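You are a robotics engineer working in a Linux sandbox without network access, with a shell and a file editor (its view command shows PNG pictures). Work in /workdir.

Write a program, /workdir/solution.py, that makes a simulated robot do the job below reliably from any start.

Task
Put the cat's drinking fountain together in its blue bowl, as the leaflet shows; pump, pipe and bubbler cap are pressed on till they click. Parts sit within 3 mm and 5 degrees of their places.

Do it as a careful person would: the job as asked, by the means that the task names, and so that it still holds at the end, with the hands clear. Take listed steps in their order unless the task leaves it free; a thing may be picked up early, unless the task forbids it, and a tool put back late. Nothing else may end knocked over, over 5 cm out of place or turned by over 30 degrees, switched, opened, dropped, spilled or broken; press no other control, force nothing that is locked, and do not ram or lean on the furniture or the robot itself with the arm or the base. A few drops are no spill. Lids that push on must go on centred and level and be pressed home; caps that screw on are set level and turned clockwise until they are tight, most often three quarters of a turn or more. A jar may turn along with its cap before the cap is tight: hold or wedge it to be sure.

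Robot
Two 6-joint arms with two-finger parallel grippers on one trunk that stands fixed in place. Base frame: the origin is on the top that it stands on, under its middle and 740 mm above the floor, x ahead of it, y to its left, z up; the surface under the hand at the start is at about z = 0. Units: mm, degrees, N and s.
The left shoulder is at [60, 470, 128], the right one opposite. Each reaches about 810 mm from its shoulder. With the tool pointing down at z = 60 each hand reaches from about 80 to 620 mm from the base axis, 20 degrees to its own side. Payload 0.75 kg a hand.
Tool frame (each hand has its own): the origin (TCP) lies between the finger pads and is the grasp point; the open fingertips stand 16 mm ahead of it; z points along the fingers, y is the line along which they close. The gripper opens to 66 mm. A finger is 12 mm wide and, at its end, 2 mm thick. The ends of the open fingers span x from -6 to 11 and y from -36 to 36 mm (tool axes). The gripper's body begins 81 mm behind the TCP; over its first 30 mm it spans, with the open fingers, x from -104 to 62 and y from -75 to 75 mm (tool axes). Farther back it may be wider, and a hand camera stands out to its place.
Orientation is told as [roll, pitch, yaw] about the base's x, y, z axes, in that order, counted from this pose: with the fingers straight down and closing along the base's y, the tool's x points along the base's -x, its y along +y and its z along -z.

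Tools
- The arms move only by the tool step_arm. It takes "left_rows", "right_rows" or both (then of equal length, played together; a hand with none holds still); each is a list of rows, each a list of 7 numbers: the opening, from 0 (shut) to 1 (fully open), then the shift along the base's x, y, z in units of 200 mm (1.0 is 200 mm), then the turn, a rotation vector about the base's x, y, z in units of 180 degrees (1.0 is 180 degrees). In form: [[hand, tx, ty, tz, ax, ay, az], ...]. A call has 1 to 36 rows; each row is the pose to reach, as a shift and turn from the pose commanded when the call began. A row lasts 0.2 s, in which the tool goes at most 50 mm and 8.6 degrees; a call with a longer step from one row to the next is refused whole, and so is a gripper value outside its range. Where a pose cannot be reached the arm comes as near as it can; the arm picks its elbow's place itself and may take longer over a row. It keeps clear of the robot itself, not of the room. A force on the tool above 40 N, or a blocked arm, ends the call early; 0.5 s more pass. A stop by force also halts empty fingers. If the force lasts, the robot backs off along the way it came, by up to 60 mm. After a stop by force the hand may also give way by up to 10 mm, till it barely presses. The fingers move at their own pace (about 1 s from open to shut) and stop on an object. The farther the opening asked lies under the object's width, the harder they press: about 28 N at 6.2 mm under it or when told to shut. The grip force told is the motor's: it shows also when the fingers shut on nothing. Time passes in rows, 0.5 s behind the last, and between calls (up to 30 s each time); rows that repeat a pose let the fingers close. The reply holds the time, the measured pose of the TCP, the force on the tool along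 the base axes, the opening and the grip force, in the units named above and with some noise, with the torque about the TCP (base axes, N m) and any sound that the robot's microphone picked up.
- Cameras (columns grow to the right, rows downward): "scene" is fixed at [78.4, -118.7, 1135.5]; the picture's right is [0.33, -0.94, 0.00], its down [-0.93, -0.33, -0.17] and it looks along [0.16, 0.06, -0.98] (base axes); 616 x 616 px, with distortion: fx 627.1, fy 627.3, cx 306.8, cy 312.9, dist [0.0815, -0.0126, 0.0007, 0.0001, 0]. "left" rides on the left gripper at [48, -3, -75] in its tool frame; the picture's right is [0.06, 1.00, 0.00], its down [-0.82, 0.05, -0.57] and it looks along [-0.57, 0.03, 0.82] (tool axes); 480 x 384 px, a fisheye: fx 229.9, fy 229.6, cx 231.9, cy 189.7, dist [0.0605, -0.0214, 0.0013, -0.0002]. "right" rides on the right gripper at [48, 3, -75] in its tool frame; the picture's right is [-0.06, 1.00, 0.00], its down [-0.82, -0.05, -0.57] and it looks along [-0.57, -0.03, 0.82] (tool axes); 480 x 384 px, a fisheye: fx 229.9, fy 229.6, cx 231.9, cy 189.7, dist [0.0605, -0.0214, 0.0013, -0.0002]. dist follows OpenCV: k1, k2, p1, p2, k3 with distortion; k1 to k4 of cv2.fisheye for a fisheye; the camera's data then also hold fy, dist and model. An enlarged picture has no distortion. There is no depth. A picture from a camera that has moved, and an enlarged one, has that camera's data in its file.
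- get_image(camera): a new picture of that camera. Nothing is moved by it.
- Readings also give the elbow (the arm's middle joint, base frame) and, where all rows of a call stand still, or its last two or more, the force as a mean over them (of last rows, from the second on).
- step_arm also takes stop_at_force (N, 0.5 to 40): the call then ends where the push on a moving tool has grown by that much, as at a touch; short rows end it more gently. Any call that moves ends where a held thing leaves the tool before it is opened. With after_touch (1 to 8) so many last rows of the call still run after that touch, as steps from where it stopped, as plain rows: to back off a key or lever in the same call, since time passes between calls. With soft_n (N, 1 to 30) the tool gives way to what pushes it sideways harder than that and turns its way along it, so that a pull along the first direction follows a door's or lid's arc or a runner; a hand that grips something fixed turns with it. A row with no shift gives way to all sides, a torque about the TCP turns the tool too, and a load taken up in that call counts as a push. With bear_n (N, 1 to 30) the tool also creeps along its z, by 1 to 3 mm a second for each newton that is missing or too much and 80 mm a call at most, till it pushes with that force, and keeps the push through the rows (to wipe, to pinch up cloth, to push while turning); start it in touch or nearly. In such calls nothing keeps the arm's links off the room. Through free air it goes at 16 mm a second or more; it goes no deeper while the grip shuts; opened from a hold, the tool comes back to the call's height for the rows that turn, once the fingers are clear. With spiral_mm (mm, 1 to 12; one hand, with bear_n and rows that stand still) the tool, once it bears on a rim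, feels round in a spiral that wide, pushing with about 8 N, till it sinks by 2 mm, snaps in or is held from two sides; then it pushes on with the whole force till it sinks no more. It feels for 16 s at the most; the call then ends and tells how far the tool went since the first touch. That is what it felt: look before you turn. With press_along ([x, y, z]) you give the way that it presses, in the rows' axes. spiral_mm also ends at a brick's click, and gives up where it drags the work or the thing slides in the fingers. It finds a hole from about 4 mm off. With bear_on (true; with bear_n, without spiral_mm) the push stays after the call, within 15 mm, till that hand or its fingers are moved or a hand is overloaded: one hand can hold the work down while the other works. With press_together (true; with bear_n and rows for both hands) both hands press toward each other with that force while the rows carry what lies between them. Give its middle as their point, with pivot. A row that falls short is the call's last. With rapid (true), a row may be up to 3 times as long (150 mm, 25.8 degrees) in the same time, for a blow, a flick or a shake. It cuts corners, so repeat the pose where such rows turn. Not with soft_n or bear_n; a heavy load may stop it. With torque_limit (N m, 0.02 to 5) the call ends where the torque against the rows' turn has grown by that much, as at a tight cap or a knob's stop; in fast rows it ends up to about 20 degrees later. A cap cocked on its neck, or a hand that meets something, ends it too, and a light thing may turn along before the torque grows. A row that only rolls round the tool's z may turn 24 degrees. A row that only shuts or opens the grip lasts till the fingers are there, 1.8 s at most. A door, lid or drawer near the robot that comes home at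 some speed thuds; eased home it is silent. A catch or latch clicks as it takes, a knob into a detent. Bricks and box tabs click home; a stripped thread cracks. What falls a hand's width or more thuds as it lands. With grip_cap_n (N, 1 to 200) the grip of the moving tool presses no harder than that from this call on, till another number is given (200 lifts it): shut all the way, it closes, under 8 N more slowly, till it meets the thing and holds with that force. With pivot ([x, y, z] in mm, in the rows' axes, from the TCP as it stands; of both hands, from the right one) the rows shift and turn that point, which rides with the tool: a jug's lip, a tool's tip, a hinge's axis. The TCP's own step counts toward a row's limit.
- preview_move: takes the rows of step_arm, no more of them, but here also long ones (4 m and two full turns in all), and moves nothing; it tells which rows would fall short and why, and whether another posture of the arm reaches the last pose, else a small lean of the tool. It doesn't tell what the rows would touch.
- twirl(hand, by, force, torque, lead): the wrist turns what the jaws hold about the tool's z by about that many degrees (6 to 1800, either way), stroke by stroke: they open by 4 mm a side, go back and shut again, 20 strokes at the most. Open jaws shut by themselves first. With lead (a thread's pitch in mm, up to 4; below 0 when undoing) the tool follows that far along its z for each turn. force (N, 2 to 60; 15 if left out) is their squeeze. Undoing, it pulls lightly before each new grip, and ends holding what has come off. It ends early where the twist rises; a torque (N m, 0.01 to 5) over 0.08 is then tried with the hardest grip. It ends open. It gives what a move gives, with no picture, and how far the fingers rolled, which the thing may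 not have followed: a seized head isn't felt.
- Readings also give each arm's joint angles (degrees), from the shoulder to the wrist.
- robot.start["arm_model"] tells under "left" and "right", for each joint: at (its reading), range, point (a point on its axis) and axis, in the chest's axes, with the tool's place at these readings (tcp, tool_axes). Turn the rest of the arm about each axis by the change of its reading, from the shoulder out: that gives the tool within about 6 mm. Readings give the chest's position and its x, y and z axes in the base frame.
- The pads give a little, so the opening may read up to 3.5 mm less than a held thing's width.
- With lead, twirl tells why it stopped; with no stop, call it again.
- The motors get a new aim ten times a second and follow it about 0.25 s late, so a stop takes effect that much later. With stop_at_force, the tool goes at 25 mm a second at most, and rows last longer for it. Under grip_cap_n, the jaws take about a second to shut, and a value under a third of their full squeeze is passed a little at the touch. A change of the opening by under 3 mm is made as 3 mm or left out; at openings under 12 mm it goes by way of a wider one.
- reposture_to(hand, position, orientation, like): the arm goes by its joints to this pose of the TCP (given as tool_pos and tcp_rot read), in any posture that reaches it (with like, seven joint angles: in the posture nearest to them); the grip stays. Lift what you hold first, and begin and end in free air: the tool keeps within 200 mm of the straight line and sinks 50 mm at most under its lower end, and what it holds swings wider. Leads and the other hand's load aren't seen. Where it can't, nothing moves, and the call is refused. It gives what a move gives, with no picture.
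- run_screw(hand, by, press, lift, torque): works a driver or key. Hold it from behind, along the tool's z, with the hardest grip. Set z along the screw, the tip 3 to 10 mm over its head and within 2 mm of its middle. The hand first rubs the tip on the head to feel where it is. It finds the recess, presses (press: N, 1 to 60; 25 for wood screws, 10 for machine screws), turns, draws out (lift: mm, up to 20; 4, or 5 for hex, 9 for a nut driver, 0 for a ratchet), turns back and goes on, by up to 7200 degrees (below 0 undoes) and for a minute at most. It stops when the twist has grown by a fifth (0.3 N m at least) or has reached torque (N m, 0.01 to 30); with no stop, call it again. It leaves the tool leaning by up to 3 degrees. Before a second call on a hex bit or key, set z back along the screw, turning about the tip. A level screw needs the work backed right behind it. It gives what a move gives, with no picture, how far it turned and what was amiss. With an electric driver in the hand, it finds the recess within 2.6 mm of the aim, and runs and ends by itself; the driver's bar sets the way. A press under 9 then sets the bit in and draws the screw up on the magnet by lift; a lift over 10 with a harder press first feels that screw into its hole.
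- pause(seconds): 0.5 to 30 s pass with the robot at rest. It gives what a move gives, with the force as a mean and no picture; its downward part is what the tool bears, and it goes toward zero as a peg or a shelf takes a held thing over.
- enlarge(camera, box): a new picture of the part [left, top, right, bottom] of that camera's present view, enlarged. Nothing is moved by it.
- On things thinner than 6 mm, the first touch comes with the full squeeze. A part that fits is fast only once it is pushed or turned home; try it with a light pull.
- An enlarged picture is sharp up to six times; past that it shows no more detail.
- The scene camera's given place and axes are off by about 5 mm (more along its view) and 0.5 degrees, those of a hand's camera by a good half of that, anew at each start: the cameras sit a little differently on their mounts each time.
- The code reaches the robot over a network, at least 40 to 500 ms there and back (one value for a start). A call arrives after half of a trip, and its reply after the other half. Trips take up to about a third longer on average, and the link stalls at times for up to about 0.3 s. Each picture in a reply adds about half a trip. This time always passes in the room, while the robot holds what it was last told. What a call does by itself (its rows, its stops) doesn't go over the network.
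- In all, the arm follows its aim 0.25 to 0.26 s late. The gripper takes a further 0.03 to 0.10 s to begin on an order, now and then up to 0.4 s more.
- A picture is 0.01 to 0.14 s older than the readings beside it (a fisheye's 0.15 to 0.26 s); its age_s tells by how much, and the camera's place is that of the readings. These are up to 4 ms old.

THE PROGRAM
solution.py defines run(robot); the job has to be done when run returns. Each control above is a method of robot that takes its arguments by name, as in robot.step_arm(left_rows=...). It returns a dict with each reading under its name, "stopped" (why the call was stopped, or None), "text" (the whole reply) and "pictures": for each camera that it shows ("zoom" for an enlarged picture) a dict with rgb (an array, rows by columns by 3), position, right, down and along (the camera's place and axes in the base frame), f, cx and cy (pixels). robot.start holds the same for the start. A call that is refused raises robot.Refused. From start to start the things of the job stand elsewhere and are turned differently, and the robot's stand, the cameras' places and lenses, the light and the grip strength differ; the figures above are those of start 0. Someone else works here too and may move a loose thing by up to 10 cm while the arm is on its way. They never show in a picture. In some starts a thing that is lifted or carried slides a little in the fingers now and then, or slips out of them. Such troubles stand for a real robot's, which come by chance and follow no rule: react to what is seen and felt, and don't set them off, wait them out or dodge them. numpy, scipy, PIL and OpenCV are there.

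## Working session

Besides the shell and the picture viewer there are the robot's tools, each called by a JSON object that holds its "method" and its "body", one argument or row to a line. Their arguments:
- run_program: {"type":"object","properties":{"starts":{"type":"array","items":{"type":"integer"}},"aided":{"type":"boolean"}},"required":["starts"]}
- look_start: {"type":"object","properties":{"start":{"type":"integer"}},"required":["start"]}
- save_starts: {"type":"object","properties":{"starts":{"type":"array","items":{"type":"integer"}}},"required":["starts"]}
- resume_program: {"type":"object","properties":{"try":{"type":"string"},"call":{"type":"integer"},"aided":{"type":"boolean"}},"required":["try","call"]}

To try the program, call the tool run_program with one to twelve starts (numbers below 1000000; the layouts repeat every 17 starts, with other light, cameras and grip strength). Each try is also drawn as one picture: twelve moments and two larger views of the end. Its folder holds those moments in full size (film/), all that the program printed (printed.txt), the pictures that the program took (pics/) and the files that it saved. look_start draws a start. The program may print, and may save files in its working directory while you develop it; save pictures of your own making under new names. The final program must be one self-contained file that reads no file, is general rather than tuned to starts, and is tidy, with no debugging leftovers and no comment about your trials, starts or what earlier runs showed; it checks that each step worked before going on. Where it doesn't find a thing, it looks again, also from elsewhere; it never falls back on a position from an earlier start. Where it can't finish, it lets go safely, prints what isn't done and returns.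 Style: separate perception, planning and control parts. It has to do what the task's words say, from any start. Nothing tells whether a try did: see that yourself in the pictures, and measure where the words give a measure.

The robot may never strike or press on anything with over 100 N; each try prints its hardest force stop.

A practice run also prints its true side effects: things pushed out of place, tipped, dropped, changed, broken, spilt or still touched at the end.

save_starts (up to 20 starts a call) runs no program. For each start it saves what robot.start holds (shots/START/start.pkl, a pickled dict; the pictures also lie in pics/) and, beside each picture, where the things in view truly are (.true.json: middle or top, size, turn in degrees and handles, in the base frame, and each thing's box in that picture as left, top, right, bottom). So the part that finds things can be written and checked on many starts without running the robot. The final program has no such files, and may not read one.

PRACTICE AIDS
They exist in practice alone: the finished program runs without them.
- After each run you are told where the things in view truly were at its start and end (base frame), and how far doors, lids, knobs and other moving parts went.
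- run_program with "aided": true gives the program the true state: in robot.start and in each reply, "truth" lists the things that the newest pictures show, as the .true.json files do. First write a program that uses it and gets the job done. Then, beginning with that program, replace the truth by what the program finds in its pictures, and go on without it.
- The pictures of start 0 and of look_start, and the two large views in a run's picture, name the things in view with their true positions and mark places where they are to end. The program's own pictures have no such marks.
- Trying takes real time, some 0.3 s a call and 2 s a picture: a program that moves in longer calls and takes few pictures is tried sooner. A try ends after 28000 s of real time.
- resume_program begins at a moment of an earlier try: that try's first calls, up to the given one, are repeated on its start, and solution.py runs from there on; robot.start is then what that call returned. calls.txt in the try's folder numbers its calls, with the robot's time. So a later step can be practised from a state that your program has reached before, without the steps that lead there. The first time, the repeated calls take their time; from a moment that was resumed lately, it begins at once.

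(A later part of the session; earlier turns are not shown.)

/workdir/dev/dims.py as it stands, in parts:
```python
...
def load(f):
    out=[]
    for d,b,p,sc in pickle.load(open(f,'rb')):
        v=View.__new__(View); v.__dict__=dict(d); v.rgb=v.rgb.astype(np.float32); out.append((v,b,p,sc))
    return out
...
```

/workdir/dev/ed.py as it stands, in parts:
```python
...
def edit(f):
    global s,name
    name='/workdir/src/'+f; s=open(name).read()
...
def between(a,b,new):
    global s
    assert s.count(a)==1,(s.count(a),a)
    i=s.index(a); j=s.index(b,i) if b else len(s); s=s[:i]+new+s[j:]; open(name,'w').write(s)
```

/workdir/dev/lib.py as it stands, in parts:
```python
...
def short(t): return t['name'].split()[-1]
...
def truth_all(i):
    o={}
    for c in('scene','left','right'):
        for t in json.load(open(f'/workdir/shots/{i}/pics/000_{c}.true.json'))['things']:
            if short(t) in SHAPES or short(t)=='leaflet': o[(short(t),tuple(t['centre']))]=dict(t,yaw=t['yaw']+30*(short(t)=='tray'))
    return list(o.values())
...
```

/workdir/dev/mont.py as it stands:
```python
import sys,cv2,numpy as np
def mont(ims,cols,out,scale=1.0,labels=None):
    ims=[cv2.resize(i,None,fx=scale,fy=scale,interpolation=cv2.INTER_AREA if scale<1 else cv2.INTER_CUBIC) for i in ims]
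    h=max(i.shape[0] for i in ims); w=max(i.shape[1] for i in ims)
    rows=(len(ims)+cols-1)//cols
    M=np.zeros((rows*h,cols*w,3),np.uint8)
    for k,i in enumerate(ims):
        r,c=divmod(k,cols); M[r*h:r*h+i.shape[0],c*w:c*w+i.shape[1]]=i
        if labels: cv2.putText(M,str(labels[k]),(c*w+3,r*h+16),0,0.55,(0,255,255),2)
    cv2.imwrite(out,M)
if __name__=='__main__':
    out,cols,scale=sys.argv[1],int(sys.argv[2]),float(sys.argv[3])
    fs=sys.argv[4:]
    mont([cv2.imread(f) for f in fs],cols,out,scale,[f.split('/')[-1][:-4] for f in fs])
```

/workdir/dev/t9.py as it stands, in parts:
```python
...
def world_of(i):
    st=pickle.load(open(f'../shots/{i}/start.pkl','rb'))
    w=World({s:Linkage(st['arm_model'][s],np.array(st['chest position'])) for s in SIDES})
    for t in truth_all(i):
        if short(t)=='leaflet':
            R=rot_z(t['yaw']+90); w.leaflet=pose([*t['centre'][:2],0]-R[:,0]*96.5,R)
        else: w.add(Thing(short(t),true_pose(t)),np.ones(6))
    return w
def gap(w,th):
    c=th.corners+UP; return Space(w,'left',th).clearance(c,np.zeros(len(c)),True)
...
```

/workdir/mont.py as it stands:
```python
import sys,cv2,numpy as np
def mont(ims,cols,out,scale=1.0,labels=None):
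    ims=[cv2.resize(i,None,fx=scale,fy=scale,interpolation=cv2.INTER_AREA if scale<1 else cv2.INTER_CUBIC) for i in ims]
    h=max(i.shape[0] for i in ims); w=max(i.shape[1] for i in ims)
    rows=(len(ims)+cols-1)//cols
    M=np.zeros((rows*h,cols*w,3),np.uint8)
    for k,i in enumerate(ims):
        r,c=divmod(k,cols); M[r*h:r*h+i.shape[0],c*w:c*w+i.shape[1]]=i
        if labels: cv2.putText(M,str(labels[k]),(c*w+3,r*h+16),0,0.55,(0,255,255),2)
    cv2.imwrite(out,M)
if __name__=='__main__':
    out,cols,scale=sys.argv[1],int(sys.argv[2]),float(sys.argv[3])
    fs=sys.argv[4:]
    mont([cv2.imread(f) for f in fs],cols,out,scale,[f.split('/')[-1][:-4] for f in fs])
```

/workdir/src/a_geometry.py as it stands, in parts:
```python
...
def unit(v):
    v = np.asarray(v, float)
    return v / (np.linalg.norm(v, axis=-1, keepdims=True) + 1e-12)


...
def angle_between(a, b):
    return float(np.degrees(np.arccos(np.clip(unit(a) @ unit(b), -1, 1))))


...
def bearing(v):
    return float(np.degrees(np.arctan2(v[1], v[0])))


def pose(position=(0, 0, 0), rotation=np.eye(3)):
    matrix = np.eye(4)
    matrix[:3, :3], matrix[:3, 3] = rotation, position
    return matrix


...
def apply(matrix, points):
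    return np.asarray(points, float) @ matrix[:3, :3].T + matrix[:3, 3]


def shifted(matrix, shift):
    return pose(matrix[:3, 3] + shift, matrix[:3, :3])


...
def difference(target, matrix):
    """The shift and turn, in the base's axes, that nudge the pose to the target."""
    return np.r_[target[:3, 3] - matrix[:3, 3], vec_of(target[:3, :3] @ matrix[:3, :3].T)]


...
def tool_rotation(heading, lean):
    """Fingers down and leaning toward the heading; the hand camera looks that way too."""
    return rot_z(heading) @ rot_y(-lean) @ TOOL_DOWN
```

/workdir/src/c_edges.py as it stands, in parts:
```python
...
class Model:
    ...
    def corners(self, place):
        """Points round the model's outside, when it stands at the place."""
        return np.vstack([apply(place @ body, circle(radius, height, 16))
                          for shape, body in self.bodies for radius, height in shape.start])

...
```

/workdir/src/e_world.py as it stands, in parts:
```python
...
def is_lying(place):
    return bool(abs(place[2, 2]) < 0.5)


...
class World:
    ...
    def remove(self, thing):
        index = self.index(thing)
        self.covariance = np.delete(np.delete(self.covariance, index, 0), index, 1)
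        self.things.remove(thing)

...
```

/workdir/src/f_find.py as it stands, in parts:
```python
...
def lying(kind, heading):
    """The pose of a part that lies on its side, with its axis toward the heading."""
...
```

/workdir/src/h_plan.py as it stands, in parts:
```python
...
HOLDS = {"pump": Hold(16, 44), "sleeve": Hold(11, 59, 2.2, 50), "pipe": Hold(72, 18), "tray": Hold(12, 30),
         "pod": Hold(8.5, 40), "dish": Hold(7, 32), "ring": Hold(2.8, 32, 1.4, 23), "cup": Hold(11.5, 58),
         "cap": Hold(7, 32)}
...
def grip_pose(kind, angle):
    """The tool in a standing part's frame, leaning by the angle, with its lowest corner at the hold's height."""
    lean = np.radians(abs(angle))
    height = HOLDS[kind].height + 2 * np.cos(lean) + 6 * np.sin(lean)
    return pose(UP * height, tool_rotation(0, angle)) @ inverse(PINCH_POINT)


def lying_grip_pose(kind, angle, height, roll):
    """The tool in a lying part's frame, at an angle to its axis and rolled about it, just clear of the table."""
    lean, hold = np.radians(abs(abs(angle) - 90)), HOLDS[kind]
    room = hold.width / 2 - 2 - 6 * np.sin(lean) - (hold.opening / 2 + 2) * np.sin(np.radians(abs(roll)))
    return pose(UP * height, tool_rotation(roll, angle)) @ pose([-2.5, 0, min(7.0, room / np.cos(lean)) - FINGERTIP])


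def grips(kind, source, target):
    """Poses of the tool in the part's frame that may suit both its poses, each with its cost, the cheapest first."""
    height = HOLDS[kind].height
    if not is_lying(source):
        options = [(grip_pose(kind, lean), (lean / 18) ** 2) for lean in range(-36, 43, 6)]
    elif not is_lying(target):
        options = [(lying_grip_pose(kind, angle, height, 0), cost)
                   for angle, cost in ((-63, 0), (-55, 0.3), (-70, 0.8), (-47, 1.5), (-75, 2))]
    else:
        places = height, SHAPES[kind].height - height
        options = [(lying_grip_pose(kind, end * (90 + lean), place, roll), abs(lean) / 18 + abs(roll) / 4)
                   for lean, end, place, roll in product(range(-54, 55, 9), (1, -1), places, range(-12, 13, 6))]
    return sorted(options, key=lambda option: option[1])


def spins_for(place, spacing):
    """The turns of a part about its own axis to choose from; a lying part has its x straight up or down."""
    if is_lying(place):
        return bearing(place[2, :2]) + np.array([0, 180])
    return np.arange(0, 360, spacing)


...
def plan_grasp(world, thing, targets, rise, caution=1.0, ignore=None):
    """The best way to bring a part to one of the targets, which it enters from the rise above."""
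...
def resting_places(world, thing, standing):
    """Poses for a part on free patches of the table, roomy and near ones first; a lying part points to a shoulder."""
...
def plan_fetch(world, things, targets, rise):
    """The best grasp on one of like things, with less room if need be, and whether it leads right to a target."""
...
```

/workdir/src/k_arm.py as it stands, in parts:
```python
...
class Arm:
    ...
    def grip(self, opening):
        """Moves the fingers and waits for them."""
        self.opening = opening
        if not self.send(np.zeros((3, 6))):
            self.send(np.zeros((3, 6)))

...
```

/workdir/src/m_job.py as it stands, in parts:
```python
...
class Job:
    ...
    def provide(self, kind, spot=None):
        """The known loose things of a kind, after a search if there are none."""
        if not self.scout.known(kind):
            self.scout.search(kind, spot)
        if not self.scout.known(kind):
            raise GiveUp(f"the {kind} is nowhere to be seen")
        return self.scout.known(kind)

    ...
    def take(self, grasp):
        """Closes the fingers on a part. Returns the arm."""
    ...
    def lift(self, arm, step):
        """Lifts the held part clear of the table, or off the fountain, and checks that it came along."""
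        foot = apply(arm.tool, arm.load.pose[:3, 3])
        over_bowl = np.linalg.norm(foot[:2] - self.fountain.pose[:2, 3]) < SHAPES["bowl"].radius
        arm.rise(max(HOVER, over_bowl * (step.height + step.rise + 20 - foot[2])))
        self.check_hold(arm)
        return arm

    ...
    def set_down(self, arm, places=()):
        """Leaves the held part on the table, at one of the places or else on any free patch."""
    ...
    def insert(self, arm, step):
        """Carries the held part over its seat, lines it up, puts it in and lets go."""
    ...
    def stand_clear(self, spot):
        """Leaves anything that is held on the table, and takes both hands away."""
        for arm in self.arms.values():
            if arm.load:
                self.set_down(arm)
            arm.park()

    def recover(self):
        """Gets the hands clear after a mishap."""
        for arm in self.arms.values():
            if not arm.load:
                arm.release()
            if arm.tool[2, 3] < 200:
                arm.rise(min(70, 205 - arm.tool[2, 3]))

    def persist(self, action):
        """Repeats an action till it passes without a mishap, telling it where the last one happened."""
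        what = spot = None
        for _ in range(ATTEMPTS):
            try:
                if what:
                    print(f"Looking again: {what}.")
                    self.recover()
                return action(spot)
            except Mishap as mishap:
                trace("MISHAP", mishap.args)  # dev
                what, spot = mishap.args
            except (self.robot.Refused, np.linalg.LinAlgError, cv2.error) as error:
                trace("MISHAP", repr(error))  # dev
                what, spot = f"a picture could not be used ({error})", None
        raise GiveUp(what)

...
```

```bash
cd /workdir && for r in runs/01[5-9]_* runs/02*; do echo "$r: $(grep -v '^The fountain' $r/printed.txt | tr '\n' ' ' | sed 's/Looking again: //g' | cut -c1-200)"; done; python - <<'E'
import sys; sys.path.insert(0,'dev')
import os; os.chdir('dev')
from lib import *
for i in range(17):
    T=truth_all(i)
    print(i,[(short(t),t['centre'][:2],t['yaw']) for t in T if short(t) in('pipe','leaflet','bowl')])
E
```

```text
runs/015_start44: the arm was stopped on its way. the arm was stopped on its way. the arm was stopped on its way. the arm was stopped on its way. the arm was stopped on its way. the arm was stopped on its way. the arm 
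runs/015_start45: 
runs/015_start46: the pipe is not where it was. Stopping: the pipe cannot be taken up as it lies. Not done: pipe, tray, pod, pod, pod, dish, ring, cup, cap. 
runs/015_start47: the tray cannot be put in as it is held. 
runs/015_start48: the pipe left the fingers. the pipe left the fingers. the ring is not where it was. 
runs/015_start49: the sleeve left the fingers. 
runs/015_start50: the ring is not home. the ring is not where it was. Stopping: the ring is nowhere to be seen. Not done: ring, cup, cap. 
runs/015_start52: 
runs/016_start35: the pump is not where it was. 
runs/016_start44: 
runs/016_start46: the arm was held up on its way. 
runs/016_start50: 
runs/017_start53: the pump is not where it was. 
runs/017_start54: 
runs/017_start63: 
runs/018_start55: 
runs/018_start56: 
runs/018_start57: 
runs/018_start58: 
runs/018_start59: the pod is not where it was. 
runs/018_start60: the sleeve left the fingers. the sleeve left the fingers. 
runs/018_start61: 
runs/018_start62: 
runs/018_start64: the tray cannot be put in as it is held. 
runs/018_start65: there is no room to set the ring down. 
runs/018_start66: 
runs/018_start67: 
runs/019_start55: The pump is not home yet. the sleeve is not at its place. Stopping: the sleeve is nowhere to be seen. Not done: sleeve, pipe, tray, pod, pod, pod, dish, ring, cup, cap. 
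runs/019_start57: The pump is not home yet. the sleeve is not at its place. Stopping: the sleeve is nowhere to be seen. Not done: sleeve, pipe, tray, pod, pod, pod, dish, ring, cup, cap. 
runs/019_start61: The pump is not home yet. the sleeve is not at its place. Stopping: the sleeve is nowhere to be seen. Not done: sleeve, pipe, tray, pod, pod, pod, dish, ring, cup, cap. 
runs/019_start62: The pump is not home yet. The sleeve is not home yet. The pipe is not home yet. The pod is not home yet. The pod is not home yet. the ring is not at its place. Stopping: the ring is nowhere to be seen
runs/020_start55: The pump is not home yet. The sleeve is not home yet. The pipe is not home yet. The pod is not home yet. the cup is not where it was. The cap is not home yet. 
runs/020_start57: The pump is not home yet. The sleeve is not home yet. The pipe is not home yet. The pod is not home yet. the pod cannot be put in as it is held. The ring is not home yet. The cap is not home yet. 
runs/020_start61: The pump is not home yet. The sleeve is not home yet. the pipe left the fingers. The pipe is not home yet. the tray is not where it was. The ring is not home yet. The cap is not home yet. 
runs/020_start62: The pump is not home yet. The pipe is not home yet. The cap is not home yet. 
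runs/021_start1000: the tray is not where it was. 
runs/021_start1101: the part could not be made out in the fingers. the pipe left the fingers. 
runs/021_start1202: the ring is not where it was. 
runs/021_start1303: 
runs/021_start1404: the pump left the fingers. the pipe is not where it was. the cup left the fingers. 
runs/021_start1505: the dish left the fingers. 
runs/021_start1606: the pipe is not where it was. Stopping: the pipe cannot be taken up as it lies. Not done: pipe, tray, pod, pod, pod, dish, ring, cup, cap. 
runs/021_start1707: the tray is not where it was. 
runs/021_start1808: 
runs/021_start1909: the pipe has turned in the fingers. the pipe has turned in the fingers. the dish left the fingers. the ring left the fingers. 
runs/021_start2010: 
runs/021_start2111: the pipe is not where it was. 
0 [('bowl', [309.0, -8.0], -1.0), ('pipe', [477.0, 323.0], -141.0), ('leaflet', [618.0, 4.0], -88.0)]
1 [('bowl', [300.0, 40.0], -93.0), ('pipe', [322.0, -79.0], 175.0), ('leaflet', [617.0, 4.0], -97.0)]
2 [('bowl', [369.0, 63.0], -90.0), ('pipe', [522.0, 288.0], 48.0), ('leaflet', [623.0, -2.0], -87.0)]
3 [('bowl', [309.0, 61.0], -86.0), ('pipe', [451.0, 89.0], 87.0), ('leaflet', [604.0, 174.0], -95.0)]
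4 [('bowl', [305.0, 30.0], -90.0), ('pipe', [492.0, 419.0], -69.0), ('leaflet', [573.0, 100.0], -91.0)]
5 [('bowl', [315.0, 6.0], -76.0), ('pipe', [524.0, 334.0], 90.0)]
6 [('bowl', [344.0, 57.0], -79.0), ('pipe', [406.0, 368.0], -110.0), ('leaflet', [622.0, 20.0], -88.0)]
7 [('bowl', [305.0, 80.0], -90.0), ('pipe', [440.0, 99.0], 93.0), ('leaflet', [613.0, 112.0], -84.0)]
8 [('bowl', [337.0, -42.0], -87.0), ('pipe', [588.0, 250.0], 84.0), ('leaflet', [614.0, -40.0], -92.0)]
9 [('bowl', [305.0, 30.0], -90.0), ('pipe', [475.0, 391.0], -30.0), ('leaflet', [597.0, 64.0], -100.0)]
10 [('bowl', [255.0, -20.0], -90.0), ('pipe', [219.0, 135.0], 27.0), ('leaflet', [543.0, 18.0], -89.0)]
11 [('bowl', [248.0, 80.0], -90.0), ('pipe', [404.0, 101.0], 105.0), ('leaflet', [553.0, 72.0], -92.0)]
12 [('bowl', [305.0, 30.0], -90.0), ('pipe', [432.0, 26.0], 89.0), ('leaflet', [572.0, -71.0], -92.0)]
13 [('bowl', [360.0, -11.0], -94.0), ('pipe', [459.0, 255.0], -93.0), ('leaflet', [595.0, 29.0], -91.0)]
14 [('bowl', [305.0, 80.0], -90.0), ('pipe', [222.0, 205.0], -179.0), ('leaflet', [572.0, 165.0], -89.0)]
15 [('bowl', [347.0, 24.0], -93.0), ('pipe', [291.0, 189.0], -59.0), ('leaflet', [624.0, 74.0], -104.0)]
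16 [('bowl', [319.0, 40.0], -97.0), ('pipe', [543.0, 361.0], -126.0), ('leaflet', [574.0, 52.0], -91.0)]
```

```bash
cd /workdir/dev && cat > t25.py <<'E'
# random moves of one kind of part in all layouts: how often does the planner find no way
from t9 import *
def case(i,kind,rng,least=4):
    w=world_of(i); Bs=[t for t in w.things if t.kind=='bowl']
    if w.leaflet is None: w.leaflet=pose([500,30,0])
    B=Bs[0]; pk=list(POCKET_PLACES)
    for st in STEPS:
        th=[t for t in w.things if t.kind==st.kind]
        places=[pose(p+UP*st.height) for p in (pk if st.kind=='pod' else [0])]
        if st.kind==kind: break
        if th: w.remove(th[0])
        B.model.bodies.append((SHAPES[st.kind],places[0]))
        if st.kind=='pod': pk.pop(0)
    if not th: return None
    th=th[rng.integers(len(th))]; p0=th.pose
    for _ in range(100):
        th.pose=shifted(p0,unit([*rng.normal(size=2),0])*rng.uniform(0.4,1)*100)
        c=th.corners
        inside=any(np.linalg.norm(c.mean(0)[:2]-o.pose[:2,3])<SHAPES[o.kind].radius for o in w.things if o is not th)
        if gap(w,th)>least and not inside and c[:,0].max()<725 and c[:,0].min()>0: break
        th.pose=p0
    return w,th,[B.pose@p for p in places],st
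if __name__=='__main__':
    kinds=sys.argv[1].split(','); n0,n1=int(sys.argv[2]),int(sys.argv[3])
    for kind in kinds:
        cnt=Counter(); tt=time.time()
        for n in range(n0,n1):
            c=case(n%17,kind,np.random.default_rng(n))
            if c is None: continue
            w,th,T,st=c; t1=time.time()
            g,direct=plan_fetch(w,[th],T,st.rise)
            r='NONE' if g is None else 'direct' if direct else 'detour'; cnt[r]+=1
            if g is None or time.time()-t1>12: print(kind,n,n%17,r,th.corners.mean(0)[:2].round(),'yaw %.0f gap %.0f %.0fs'%(bearing(th.pose[:3,2]),gap(w,th),time.time()-t1),flush=True)
        print(kind,dict(cnt),'%.0fs'%(time.time()-tt),flush=True)
E
export OMP_NUM_THREADS=1; (timeout 560 python t25.py pipe 0 170 > ../tmp/p1.txt &) ; timeout 560 python t25.py pump,sleeve,tray,pod,dish,ring,cup,cap 0 85 > ../tmp/p2.txt; sleep 5; cat ../tmp/p1.txt ../tmp/p2.txt
```

```text
pipe 3 3 NONE [399.  38.] yaw 87 gap 6 6s
pipe 58 7 NONE [398.  66.] yaw 93 gap 7 8s
pipe 88 3 NONE [404.  13.] yaw 87 gap 6 8s
pipe {'direct': 104, 'detour': 63, 'NONE': 3} 66s
pump {'direct': 85} 13s
sleeve {'direct': 85} 19s
tray {'direct': 85} 20s
pod {'direct': 85} 130s
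dish {'direct': 85} 19s
ring {'direct': 85} 43s
cup {'direct': 85} 16s
cap {'direct': 85} 23s
```

```bash
cd /workdir/dev && cat > e8.py <<'E'
from ed import *
edit('../src/h_plan.py')
E
cat ed.py; cat > t26.py <<'E'
# harsh placements of the pipe: close to something
from t25 import *
def harsh(n):
    if n==0:
        w,th,T,st=case(8,'pipe',np.random.default_rng(0)); w.leaflet=pose([521.9,-33.3,0]); th.pose=shifted(lying('pipe',173),[679.9,192.9,0]); return w,th,T,st
    for k in range(60):
        c=case(n%17,'pipe',np.random.default_rng(n*100+k),3)
        if gap(c[0],c[1])<14: return c
if __name__=='__main__':
    cnt=Counter(); tt=time.time()
    for n in (map(int,sys.argv[1].split(',')) if len(sys.argv)==2 else range(int(sys.argv[1]),int(sys.argv[2]))):
        c=harsh(n)
        if c is None: continue
        w,th,T,st=c; t1=time.time()
        g,direct=plan_fetch(w,[th],T,st.rise)
        r='NONE' if g is None else 'direct' if direct else 'detour'; cnt[r]+=1
        if g is None or len(sys.argv)==2 or g.cost>9:
            s='' if g is None else '%s tilt %.0f roll %.0f at %.0f cost %.1f'%(g.side,angle_between((g.source@g.grip)[:3,2],-UP),90-angle_between((g.source@g.grip)[:3,1],UP),(g.grip@PINCH_POINT)[2,3],g.cost)
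            print(n,n%17,r,th.corners.mean(0)[:2].round(),'yaw %.0f gap %.0f %.0fs'%(bearing(th.pose[:3,2]),gap(w,th),time.time()-t1),s,flush=True)
    print(dict(cnt),'%.0fs'%(time.time()-tt),flush=True)
E
export OMP_NUM_THREADS=1; (timeout 560 python t26.py 0 85 > ../tmp/p1.txt &) ; timeout 560 python t26.py 85 170 > ../tmp/p2.txt; sleep 25; cat ../tmp/p1.txt ../tmp/p2.txt
```

```text
s=name=None
def edit(f):
    global s,name
    name='/workdir/src/'+f; s=open(name).read()
def sub(a,b):
    global s
    assert s.count(a)==1,(s.count(a),a); s=s.replace(a,b); open(name,'w').write(s)
def between(a,b,new):
    global s
    assert s.count(a)==1,(s.count(a),a)
    i=s.index(a); j=s.index(b,i) if b else len(s); s=s[:i]+new+s[j:]; open(name,'w').write(s)
0 0 NONE [645. 197.] yaw 173 gap 2 6s 
3 3 detour [409.  53.] yaw 87 gap 11 3s left tilt 48 roll -12 at 74 cost 16.9
12 12 detour [457. -40.] yaw 89 gap 9 1s right tilt 14 roll -12 at 18 cost 9.5
24 7 NONE [401.  80.] yaw 93 gap 8 7s 
28 11 NONE [343.  87.] yaw 105 gap 9 6s 
36 2 detour [524. 196.] yaw 48 gap 6 3s left tilt 48 roll 12 at 74 cost 17.8
41 7 detour [502.  54.] yaw 93 gap 9 2s right tilt 28 roll 12 at 18 cost 13.7
45 11 NONE [342.  81.] yaw 105 gap 5 6s 
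46 12 detour [401. -29.] yaw 89 gap 6 1s right tilt 20 roll 12 at 18 cost 11.4
54 3 NONE [481. -12.] yaw 87 gap 4 6s 
65 14 NONE [315. 172.] yaw -179 gap 7 4s 
70 2 detour [522. 216.] yaw 48 gap 7 1s left tilt 48 roll 12 at 74 cost 14.9
71 3 detour [410.  47.] yaw 87 gap 14 4s left tilt 48 roll -12 at 74 cost 17.5
75 7 detour [504.  40.] yaw 93 gap 8 2s right tilt 28 roll 12 at 18 cost 12.6
76 8 detour [659. 211.] yaw 84 gap 4 0s left tilt 31 roll 12 at 72 cost 11.6
79 11 detour [341. 113.] yaw 105 gap 6 1s left tilt 48 roll -12 at 74 cost 17.3
{'NONE': 6, 'direct': 30, 'detour': 48} 81s
88 3 NONE [399.  28.] yaw 87 gap 4 7s 
103 1 detour [279. -61.] yaw 175 gap 9 1s right tilt 40 roll 12 at 73 cost 11.7
121 2 detour [504. 185.] yaw 48 gap 12 1s left tilt 14 roll -12 at 18 cost 10.4
122 3 detour [407.  55.] yaw 87 gap 8 3s left tilt 48 roll -12 at 74 cost 17.3
129 10 NONE [172.  45.] yaw 27 gap 4 9s 
135 16 detour [491. 293.] yaw -126 gap 14 1s left tilt 31 roll -12 at 72 cost 10.1
139 3 detour [409.  65.] yaw 87 gap 6 1s left tilt 48 roll -12 at 74 cost 13.2
143 7 detour [509.  39.] yaw 93 gap 4 4s right tilt 28 roll 12 at 18 cost 11.9
156 3 NONE [406.  44.] yaw 87 gap 12 7s 
160 7 detour [507.  31.] yaw 93 gap 7 4s right tilt 28 roll 12 at 18 cost 10.1
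163 10 detour [226.  76.] yaw 27 gap 4 3s left tilt 31 roll -12 at 72 cost 10.2
{'direct': 35, 'detour': 46, 'NONE': 3} 66s
```

```bash
cd /workdir/dev && rm e8.py && cp -r ../src ../tmp/src_021 && python - <<'E'
from ed import *
import ed
edit('h_plan.py')
between('def lying_grip_pose','def spins_for','''def lying_grip_pose(kind, angle, height, roll):
    """The tool in a lying part's frame, at an angle to its axis and rolled about it, just clear of the table."""
    lean, slant = np.radians(abs(abs(angle) - 90)), np.radians(abs(roll))
    axis = apply(lying(kind, 0), UP * height)[2]
    corner = min(7.0, (axis - 1.5 - (HOLDS[kind].opening / 2 + 2) * np.sin(slant)) / np.cos(slant))
    depth = (corner - 6 * np.sin(lean)) / np.cos(lean)
    return pose(UP * height, tool_rotation(roll, angle)) @ pose([-2.5, 0, depth - FINGERTIP])


def grips(kind, source, target):
    """Poses of the tool in the part's frame that may suit both its poses, each with its cost, the cheapest first."""
    height = HOLDS[kind].height
    if not is_lying(source):
        options = [(grip_pose(kind, lean), (lean / 18) ** 2) for lean in range(-36, 43, 6)]
    elif not is_lying(target):
        options = [(lying_grip_pose(kind, angle, height, 0), cost)
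                   for angle, cost in ((-63, 0), (-55, 0.3), (-70, 0.8), (-47, 1.5), (-75, 2))]
    else:
        places = (height, 0), (SHAPES[kind].height - height, 0), (SHAPES[kind].height - 8, 3)
        options = [(lying_grip_pose(kind, end * (90 + lean), place, roll), cost + abs(lean) / 18 + abs(roll) / 4)
                   for lean, end, (place, cost), roll in product(range(-54, 55, 9), (1, -1), places, range(-30, 31, 6))]
    return sorted(options, key=lambda option: option[1])


''')
E
export OMP_NUM_THREADS=1; (timeout 560 python t26.py 0 85 > ../tmp/p1.txt &) ; timeout 560 python t26.py 85 170 > ../tmp/p2.txt; sleep 45; cat ../tmp/p1.txt ../tmp/p2.txt
```

```text
0 0 detour [645. 197.] yaw 173 gap 2 2s left tilt 41 roll -30 at 84 cost 15.1
3 3 detour [409.  53.] yaw 87 gap 11 3s left tilt 42 roll -18 at 73 cost 12.7
12 12 detour [457. -40.] yaw 89 gap 9 5s right tilt 14 roll -12 at 19 cost 9.1
24 7 detour [401.  80.] yaw 93 gap 8 3s left tilt 37 roll -24 at 73 cost 11.2
28 11 detour [343.  87.] yaw 105 gap 9 3s left tilt 47 roll -30 at 86 cost 17.4
36 2 detour [524. 196.] yaw 48 gap 6 2s left tilt 36 roll -30 at 73 cost 10.2
41 7 detour [502.  54.] yaw 93 gap 9 2s right tilt 28 roll 24 at 18 cost 12.3
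45 11 NONE [342.  81.] yaw 105 gap 5 15s 
46 12 detour [401. -29.] yaw 89 gap 6 7s right tilt 19 roll -18 at 18 cost 9.4
54 3 detour [481. -12.] yaw 87 gap 4 2s right tilt 34 roll 24 at 18 cost 16.2
63 12 detour [461. -28.] yaw 89 gap 6 5s right tilt 14 roll -12 at 19 cost 10.9
65 14 NONE [315. 172.] yaw -179 gap 7 14s 
71 3 detour [410.  47.] yaw 87 gap 14 3s left tilt 42 roll -18 at 84 cost 14.8
80 12 detour [456. -21.] yaw 89 gap 10 5s right tilt 14 roll -12 at 19 cost 10.9
{'detour': 52, 'direct': 30, 'NONE': 2} 126s
88 3 NONE [399.  28.] yaw 87 gap 4 17s 
122 3 detour [407.  55.] yaw 87 gap 8 3s left tilt 42 roll -18 at 84 cost 13.4
129 10 detour [172.  45.] yaw 27 gap 4 4s left tilt 31 roll -30 at 18 cost 10.7
139 3 detour [409.  65.] yaw 87 gap 6 3s left tilt 34 roll -18 at 73 cost 10.1
143 7 detour [509.  39.] yaw 93 gap 4 2s right tilt 28 roll 24 at 18 cost 9.7
156 3 detour [406.  44.] yaw 87 gap 12 3s left tilt 50 roll -18 at 85 cost 16.3
{'direct': 35, 'detour': 48, 'NONE': 1} 102s
```

{"method": "run_program", "body": {
  "starts": [1606],
  "aided": true
}}

```text
start 1606: the program ran to its end; ended at 543 s after 390 calls; force stops 0; side effects: none; picture: runs/022_start1606/film.png
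truly, at the start (base frame, mm): fountain bowl middle [337.0, -42.0, 40.0], turned -87.0 degrees; foam sleeve middle [322.0, 129.0, 13.0], turned -128.0 degrees; filter tray middle [299.0, 363.0, 12.0], turned -16.0 degrees; filter pod middle [182.0, -79.0, 9.0], turned 100.0 degrees; filter pod middle [164.0, -12.0, 9.0], turned 102.0 degrees; filter pod middle [275.0, -183.0, 9.0], turned 128.0 degrees; drinking dish middle [245.0, -364.0, 10.0], turned 122.0 degrees; seal ring middle [377.0, 224.0, 5.0], turned -21.0 degrees; spill cup middle [446.0, -188.0, 10.0], turned 22.0 degrees; water pump middle [219.0, 155.0, 24.0], turned 35.0 degrees; riser pipe middle [588.0, 250.0, 11.0], turned 84.0 degrees; bubbler cap middle [422.0, -392.0, 12.0], turned -34.0 degrees; leaflet middle [614.0, -40.0, 133.0], turned -92.0 degrees
truly, at the end (base frame, mm): fountain bowl middle [337.0, -41.0, 40.0], turned -87.0 degrees; foam sleeve middle [337.0, -41.0, 27.0], turned -153.0 degrees; filter tray middle [337.0, -40.0, 62.0], turned -18.0 degrees; drinking dish middle [338.0, -41.0, 85.0], turned 148.0 degrees; seal ring middle [337.0, -41.0, 100.0], turned -79.0 degrees; spill cup middle [337.0, -41.0, 115.0], turned 49.0 degrees; water pump middle [337.0, -41.0, 32.0], turned 31.0 degrees; riser pipe middle [337.0, -41.0, 87.0], turned -180.0 degrees; bubbler cap middle [337.0, -41.0, 134.0], turned 7.0 degrees
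The fountain is put together.
```

```bash
cd /workdir && grep -n -A28 "===== pipe" runs/022_start1606/trace.txt | grep -v travel | cut -c1-170 | head -70
```

```text
156:===== pipe left -63 1.2 133.0
160-   #76 fit pipe 0.80 363 [-0.7 -0.5  0.1  0.2 -0.   0.1] [581.9 212.1  12.4]
161-at 14 [ 1.4  0.   1.4  0.4 -0.8  0.2]
162-   #77 fit pipe 0.75 450 [ 0.1 -0.4  0.3  0.1 -0.   0. ] [582.1 211.9  12.6]
163-at 0 [ 0.6 -0.3 -0.1  1.5  0.  -0.7]
164-gap 16.8 32.4
165-   #78 load pipe 0.75 0.75 1 415 [1.7 0.4 0.2 0.  0.2 0.9] 16.8
169-   #79 load pipe 0.80 0.80 1 180 [-0.3  0.2  0.1  0.1  0.1 -0.1] 16.8
170-   #80 fit bowl 0.64 379 [-0.5 -0.1 -1.5  0.   0.  -0. ] [338.2 -39.3  -1.4]
171-   #81 load pipe 0.78 0.78 1 155 [-0.2  0.1  0.   0.   0.  -0. ] 16.8
172-   #82 fit bowl 0.69 352 [-0.2  0.  -0.2 -0.1 -0.2 -0. ] [338.5 -39.2  -0.1]
173-aligned [-0.1 -0.6  1.  -0.3  0.3 -1.7]
174-   truth [('bowl', [337.0, -41.0, 40.0], 0, [0.0, 80.0]), ('pipe', [337.0, -41.0, 103.0], 0, [58.0, 148.0])]
175-entered [ 0.2 -0.3 -0.5 -0.   0.3 -2.1] [-1.0, 3.4, 0.9] 16.8
176-pushed 7 {} [0.2, -0.3, 7.4] [-0.1, -0.11, 0.12] [ 0.6 -0.3 -2.4 -0.5  0.5 -2.1]
177-   !! left None snap 16.8
178-pushed 14 {'snap': 1} [-1.0, 2.6, 17.1] [-0.16, 0.03, -0.08] [-0.4 -0.4 -1.  -1.1  1.2 -1.7]
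179-home [-0.5 -0.4 -1.4 -1.2  1.3 -1.6] [0.0, -1.5, 0.3] 16.8
181-   #83 fit bowl 0.63 1044 [ 0.4 -0.4  1.  -0.1  0.1 -0. ] [338.8 -39.3   1.1]
182-     locate 0 0 0.81 148 [-0.3  0.5 43.4 -0.2  0.   0. ]
183-     locate 0 1 0.82 150 [-0.5  0.8 44.  -0.4 -0.1  0. ]
184-     locate 0 2 0.70 152 [ 0.1 -0.1 48.1 -3.5 -2.1 -0. ]
```

```bash
cd /workdir && cat dev/sol_dev.py; cat dev/aid.py; cat dev/sol_fault.py; cat dev/build.sh
```

```text
import sys; sys.path.insert(0,'/workdir/dev')
from aid import *
import traceback
def run(robot):
    try: Job(Log(robot)).run()
    except Exception: print(traceback.format_exc()[-900:])
from lib import *
import os, builtins
import lib
_out=open('trace.txt','w'); _n=[0]; _robot=[None]
def trace(*a):
    print(*[np.round(x,1) if isinstance(x,np.ndarray) else x for x in a],file=_out); _out.flush()
def snap(view,items,screens=()):
    os.makedirs('snap',exist_ok=True); _n[0]+=1
    im=draw(view,items,1,screens=screens); cv2.putText(im,str(_n[0]),(4,20),0,0.7,(0,0,255),2); cv2.imwrite(f'snap/{_n[0]:03d}.jpg',im,[1,92]); print('   #%d'%_n[0],file=_out,end=' ')
def extra(r):
    return [l for l in r['text'].split('\n') if not l.startswith(('left_','right_','chest','time_s','left joints','right joints'))]
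def truth(arm,kind):
    T=arm.reply.get('truth') or []
    if not T: return
    trace('   truth',[(short(t),t['centre'],t['tilt'],t['foot_top_z']) for t in T if short(t) in (kind,'bowl')])
lib.trace,lib.snap,lib.extra,lib.truth=trace,snap,extra,truth
import sys; sys.path.insert(0,'/workdir/dev')
from aid import *
import traceback
OFF={'pump':3,'sleeve':3,'pipe':0,'tray':1.5,'pod':3,'dish':1.5,'ring':1.8,'cup':2.5,'cap':0}
class Faulty(Job):
    done=[]
    def enter(self,arm,step):
        if any(step is s for s in self.done): return Job.enter(self,arm,step)
        self.done.append(step); load=arm.load
        rng=np.random.default_rng(int(arm.reply['time_s']*10))
        if OFF[step.kind]==0: Job.enter(self,arm,step)
        else:
            self.sight(arm); self.steer(load.pose,step.rise+9,FINE*2,3); self.sight(arm)
            off=unit([*rng.normal(size=2),0])*OFF[step.kind]; T=shifted(self.fountain.pose@self.delivery[1],off)
            arm.steer(load.pose,shifted(T,UP*(step.rise+4)),FINE,5); arm.steer(load.pose,shifted(T,UP*(step.rise-(8 if step.kind=='ring' else 2))),FINE,2)
        trace('FAULT',step.kind); arm.release(); arm.rise(step.rise+25); raise Injected
    def insert(self,arm,step):
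        try: Job.insert(self,arm,step)
        except Injected: pass
class Injected(Exception): pass
def run(robot):
    try: Faulty(Log(robot)).run()
    except Exception: print(traceback.format_exc()[-900:])
#!/bin/bash
cd /workdir
cat src/[a-z]_*.py | grep -v '# dev$' | sed 's/  # final$//' > solution.py
python -m pyflakes solution.py 2>/dev/null; python -c "import ast;ast.parse(open('solution.py').read())"; wc solution.py; awk 'length>120' solution.py | wc -l
```

```bash
cd /workdir && cat > dev/sol_roll.py <<'E'
import sys; sys.path.insert(0,'/workdir/dev')
from aid import *
import traceback
class Roll(Job):
    def run(self):
        self.persist(self.survey); st=STEPS[2]
        for lean,place,roll in ((0,72,24),(0,72,30),(27,82,30),(45,72,18),(18,18,30),(36,82,24),(45,82,30)):
            lib.grips=lambda k,s,t:[(lying_grip_pose(k,e*(90+l*lean),place,r*roll),0) for e in(1,-1) for l in (1,-1) for r in (1,-1)]
            try:
                th=self.provide('pipe')[0]
                g=next(filter(None,(plan_grasp(self.world,th,resting_places(self.world,th,False)[:6],20,c) for c in CAUTIONS)),None)
                if g is None: print(lean,place,roll,'no plan'); continue
                arm=self.take(g); g0=arm.gap; p0=arm.load.pose; self.lift(arm,st); d=difference(arm.load.pose,p0)
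                self.set_down(arm,[g.target]); print(lean,place,roll,'ok',g0,d.round(1))
            except Mishap as m:
                print(lean,place,roll,m.args); self.recover(); self.stand_clear(None)
def run(robot):
    try: Roll(Log(robot)).run()
    except Exception: print(traceback.format_exc()[-900:])
E
cp dev/sol_roll.py solution.py
```

```text
(no output)
```

{"method": "run_program", "body": {
  "starts": [1606,44,53],
  "aided": true
}}

```text
start 1606: the program ran to its end; ended at 214 s after 154 calls; force stops 0; side effects: none; picture: runs/023_start1606/film.png
truly, at the start (base frame, mm): fountain bowl middle [337.0, -42.0, 40.0], turned -87.0 degrees; foam sleeve middle [322.0, 129.0, 13.0], turned -128.0 degrees; filter tray middle [299.0, 363.0, 12.0], turned -16.0 degrees; filter pod middle [182.0, -79.0, 9.0], turned 100.0 degrees; filter pod middle [164.0, -12.0, 9.0], turned 102.0 degrees; filter pod middle [275.0, -183.0, 9.0], turned 128.0 degrees; drinking dish middle [245.0, -364.0, 10.0], turned 122.0 degrees; seal ring middle [377.0, 224.0, 5.0], turned -21.0 degrees; spill cup middle [446.0, -188.0, 10.0], turned 22.0 degrees; water pump middle [219.0, 155.0, 24.0], turned 35.0 degrees; riser pipe middle [588.0, 250.0, 11.0], turned 84.0 degrees; bubbler cap middle [422.0, -392.0, 12.0], turned -34.0 degrees; leaflet middle [614.0, -40.0, 133.0], turned -92.0 degrees
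truly, at the end (base frame, mm): fountain bowl middle [337.0, -42.0, 40.0], turned -87.0 degrees; foam sleeve middle [322.0, 129.0, 13.0], turned -128.0 degrees; filter tray middle [299.0, 363.0, 12.0], turned -16.0 degrees; filter pod middle [182.0, -79.0, 9.0], turned 100.0 degrees; filter pod middle [164.0, -12.0, 9.0], turned 102.0 degrees; filter pod middle [275.0, -183.0, 9.0], turned 128.0 degrees; drinking dish middle [245.0, -364.0, 10.0], turned 122.0 degrees; seal ring middle [377.0, 224.0, 5.0], turned -21.0 degrees; spill cup middle [446.0, -188.0, 10.0], turned 22.0 degrees; water pump middle [219.0, 155.0, 24.0], turned 35.0 degrees; riser pipe middle [417.0, 269.0, 10.0], turned 57.0 degrees; bubbler cap middle [422.0, -392.0, 12.0], turned -34.0 degrees; leaflet middle [614.0, -40.0, 133.0], turned -92.0 degrees
0 72 24 ok 16.5 [ 0.3  1.9 -2.3 -0.   0.9  1.2]
0 72 30 ('the pipe did not stay where it was put', array([499.71, 206.36,  12.22]))
27 82 30 ok 16.2 [ 0.2  1.3 -0.3  0.2 -0.2 -0.7]
45 72 18 ok 16.8 [ 0.1  0.3 -0.  -0.   0.   0.1]
18 18 30 ok 16.5 [ 0.1  1.  -0.1 -0.  -0.5  0. ]
36 82 24 ok 16.2 [ 0.2  0.3  0.  -0.  -0.1 -0.1]
45 82 30 ok 16.2 [-0.1  0.   0.2 -0.1 -0.1 -0. ]

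start 44: the program ran to its end; ended at 213 s after 146 calls; force stops 0; side effects: none; picture: runs/023_start44/film.png
truly, at the start (base frame, mm): fountain bowl middle [255.0, -20.0, 40.0], turned -90.0 degrees; foam sleeve middle [95.0, 78.0, 13.0], turned 167.0 degrees; filter tray middle [206.0, 298.0, 12.0], turned -115.0 degrees; filter pod middle [124.0, -183.0, 9.0], turned 42.0 degrees; filter pod middle [340.0, 131.0, 9.0], turned -2.0 degrees; filter pod middle [111.0, -57.0, 9.0], turned -154.0 degrees; drinking dish middle [226.0, -383.0, 10.0], turned 179.0 degrees; seal ring middle [382.0, -23.0, 5.0], turned 42.0 degrees; spill cup middle [395.0, -427.0, 10.0], turned 100.0 degrees; water pump middle [463.0, 351.0, 24.0], turned -50.0 degrees; riser pipe middle [219.0, 135.0, 11.0], turned 27.0 degrees; bubbler cap middle [238.0, -239.0, 12.0], turned 16.0 degrees; leaflet middle [543.0, 18.0, 133.0], turned -89.0 degrees
truly, at the end (base frame, mm): fountain bowl middle [255.0, -20.0, 40.0], turned -90.0 degrees; foam sleeve middle [95.0, 78.0, 13.0], turned 167.0 degrees; filter tray middle [206.0, 298.0, 12.0], turned -115.0 degrees; filter pod middle [124.0, -183.0, 9.0], turned 42.0 degrees; filter pod middle [340.0, 131.0, 9.0], turned -2.0 degrees; filter pod middle [111.0, -57.0, 9.0], turned -154.0 degrees; drinking dish middle [226.0, -383.0, 10.0], turned 179.0 degrees; seal ring middle [382.0, -23.0, 5.0], turned 42.0 degrees; spill cup middle [395.0, -427.0, 10.0], turned 100.0 degrees; water pump middle [463.0, 351.0, 24.0], turned -50.0 degrees; riser pipe middle [327.0, 361.0, 10.0], turned 63.0 degrees; bubbler cap middle [238.0, -239.0, 12.0], turned 16.0 degrees; leaflet middle [543.0, 18.0, 133.0],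 turned -89.0 degrees
0 72 24 ok 16.8 [ 0.2  0.2 -0.3  0.   0.2 -0.1]
0 72 30 ('the pipe did not stay where it was put', array([404.49, 155.16,  12.22]))
27 82 30 ok 16.3 [-0.6  0.7 -1.5 -0.2 -0.7 -0.4]
45 72 18 ok 16.8 [ 0.2  0.8 -0.1 -0.4  0.  -0.3]
18 18 30 ok 16.6 [-0.1  0.8 -0.2 -0.1 -0.2 -0. ]
36 82 24 ok 16.3 [ 0.1 -0.1  0.5  0.1  0.2  0. ]
45 82 30 ok 16.3 [ 0.1  0.2  0.7  0.  -0.1  0.1]

start 53: the program ran to its end; ended at 219 s after 156 calls; force stops 0; side effects: none; picture: runs/023_start53/film.png
truly, at the start (base frame, mm): fountain bowl middle [369.0, 63.0, 40.0], turned -90.0 degrees; foam sleeve middle [99.0, -3.0, 13.0], turned 35.0 degrees; filter tray middle [350.0, 409.0, 12.0], turned 14.0 degrees; filter pod middle [158.0, -190.0, 9.0], turned 89.0 degrees; filter pod middle [235.0, 72.0, 9.0], turned 49.0 degrees; filter pod middle [459.0, -72.0, 9.0], turned 154.0 degrees; drinking dish middle [290.0, -381.0, 10.0], turned 159.0 degrees; seal ring middle [363.0, -72.0, 5.0], turned -180.0 degrees; spill cup middle [322.0, -175.0, 10.0], turned -167.0 degrees; water pump middle [193.0, -124.0, 24.0], turned -71.0 degrees; riser pipe middle [522.0, 288.0, 11.0], turned 48.0 degrees; bubbler cap middle [471.0, -360.0, 12.0], turned 138.0 degrees
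truly, at the end (base frame, mm): fountain bowl middle [369.0, 63.0, 40.0], turned -90.0 degrees; foam sleeve middle [99.0, -3.0, 13.0], turned 35.0 degrees; filter tray middle [350.0, 409.0, 12.0], turned 14.0 degrees; filter pod middle [158.0, -190.0, 9.0], turned 89.0 degrees; filter pod middle [235.0, 72.0, 9.0], turned 49.0 degrees; filter pod middle [459.0, -72.0, 9.0], turned 154.0 degrees; drinking dish middle [290.0, -381.0, 10.0], turned 159.0 degrees; seal ring middle [363.0, -72.0, 5.0], turned -180.0 degrees; spill cup middle [322.0, -175.0, 10.0], turned -167.0 degrees; water pump middle [193.0, -124.0, 24.0], turned -71.0 degrees; riser pipe middle [233.0, 323.0, 11.0], turned 53.0 degrees; bubbler cap middle [471.0, -360.0, 12.0], turned 138.0 degrees
0 72 24 ok 17.0 [ 0.5  0.7 -0.6 -0.   0.5 -0.4]
0 72 30 ok 16.7 [-0.5  0.2  0.5 -0.   0.2 -0. ]
27 82 30 ok 16.3 [-0.6  0.1 -0.2 -0.   0.1  0.1]
45 72 18 ok 17.0 [-0.  -0.7 -0.3  0.3 -0.3  0.3]
18 18 30 ok 16.7 [-0.2 -1.2  0.2 -0.1  0.   0.7]
36 82 24 ok 16.7 [ 0.3 -0.9  0.  -0.6  0.4 -0.7]
45 82 30 ok 16.3 [-0.1  0.2 -0.4 -0.  -0.   0.1]
```

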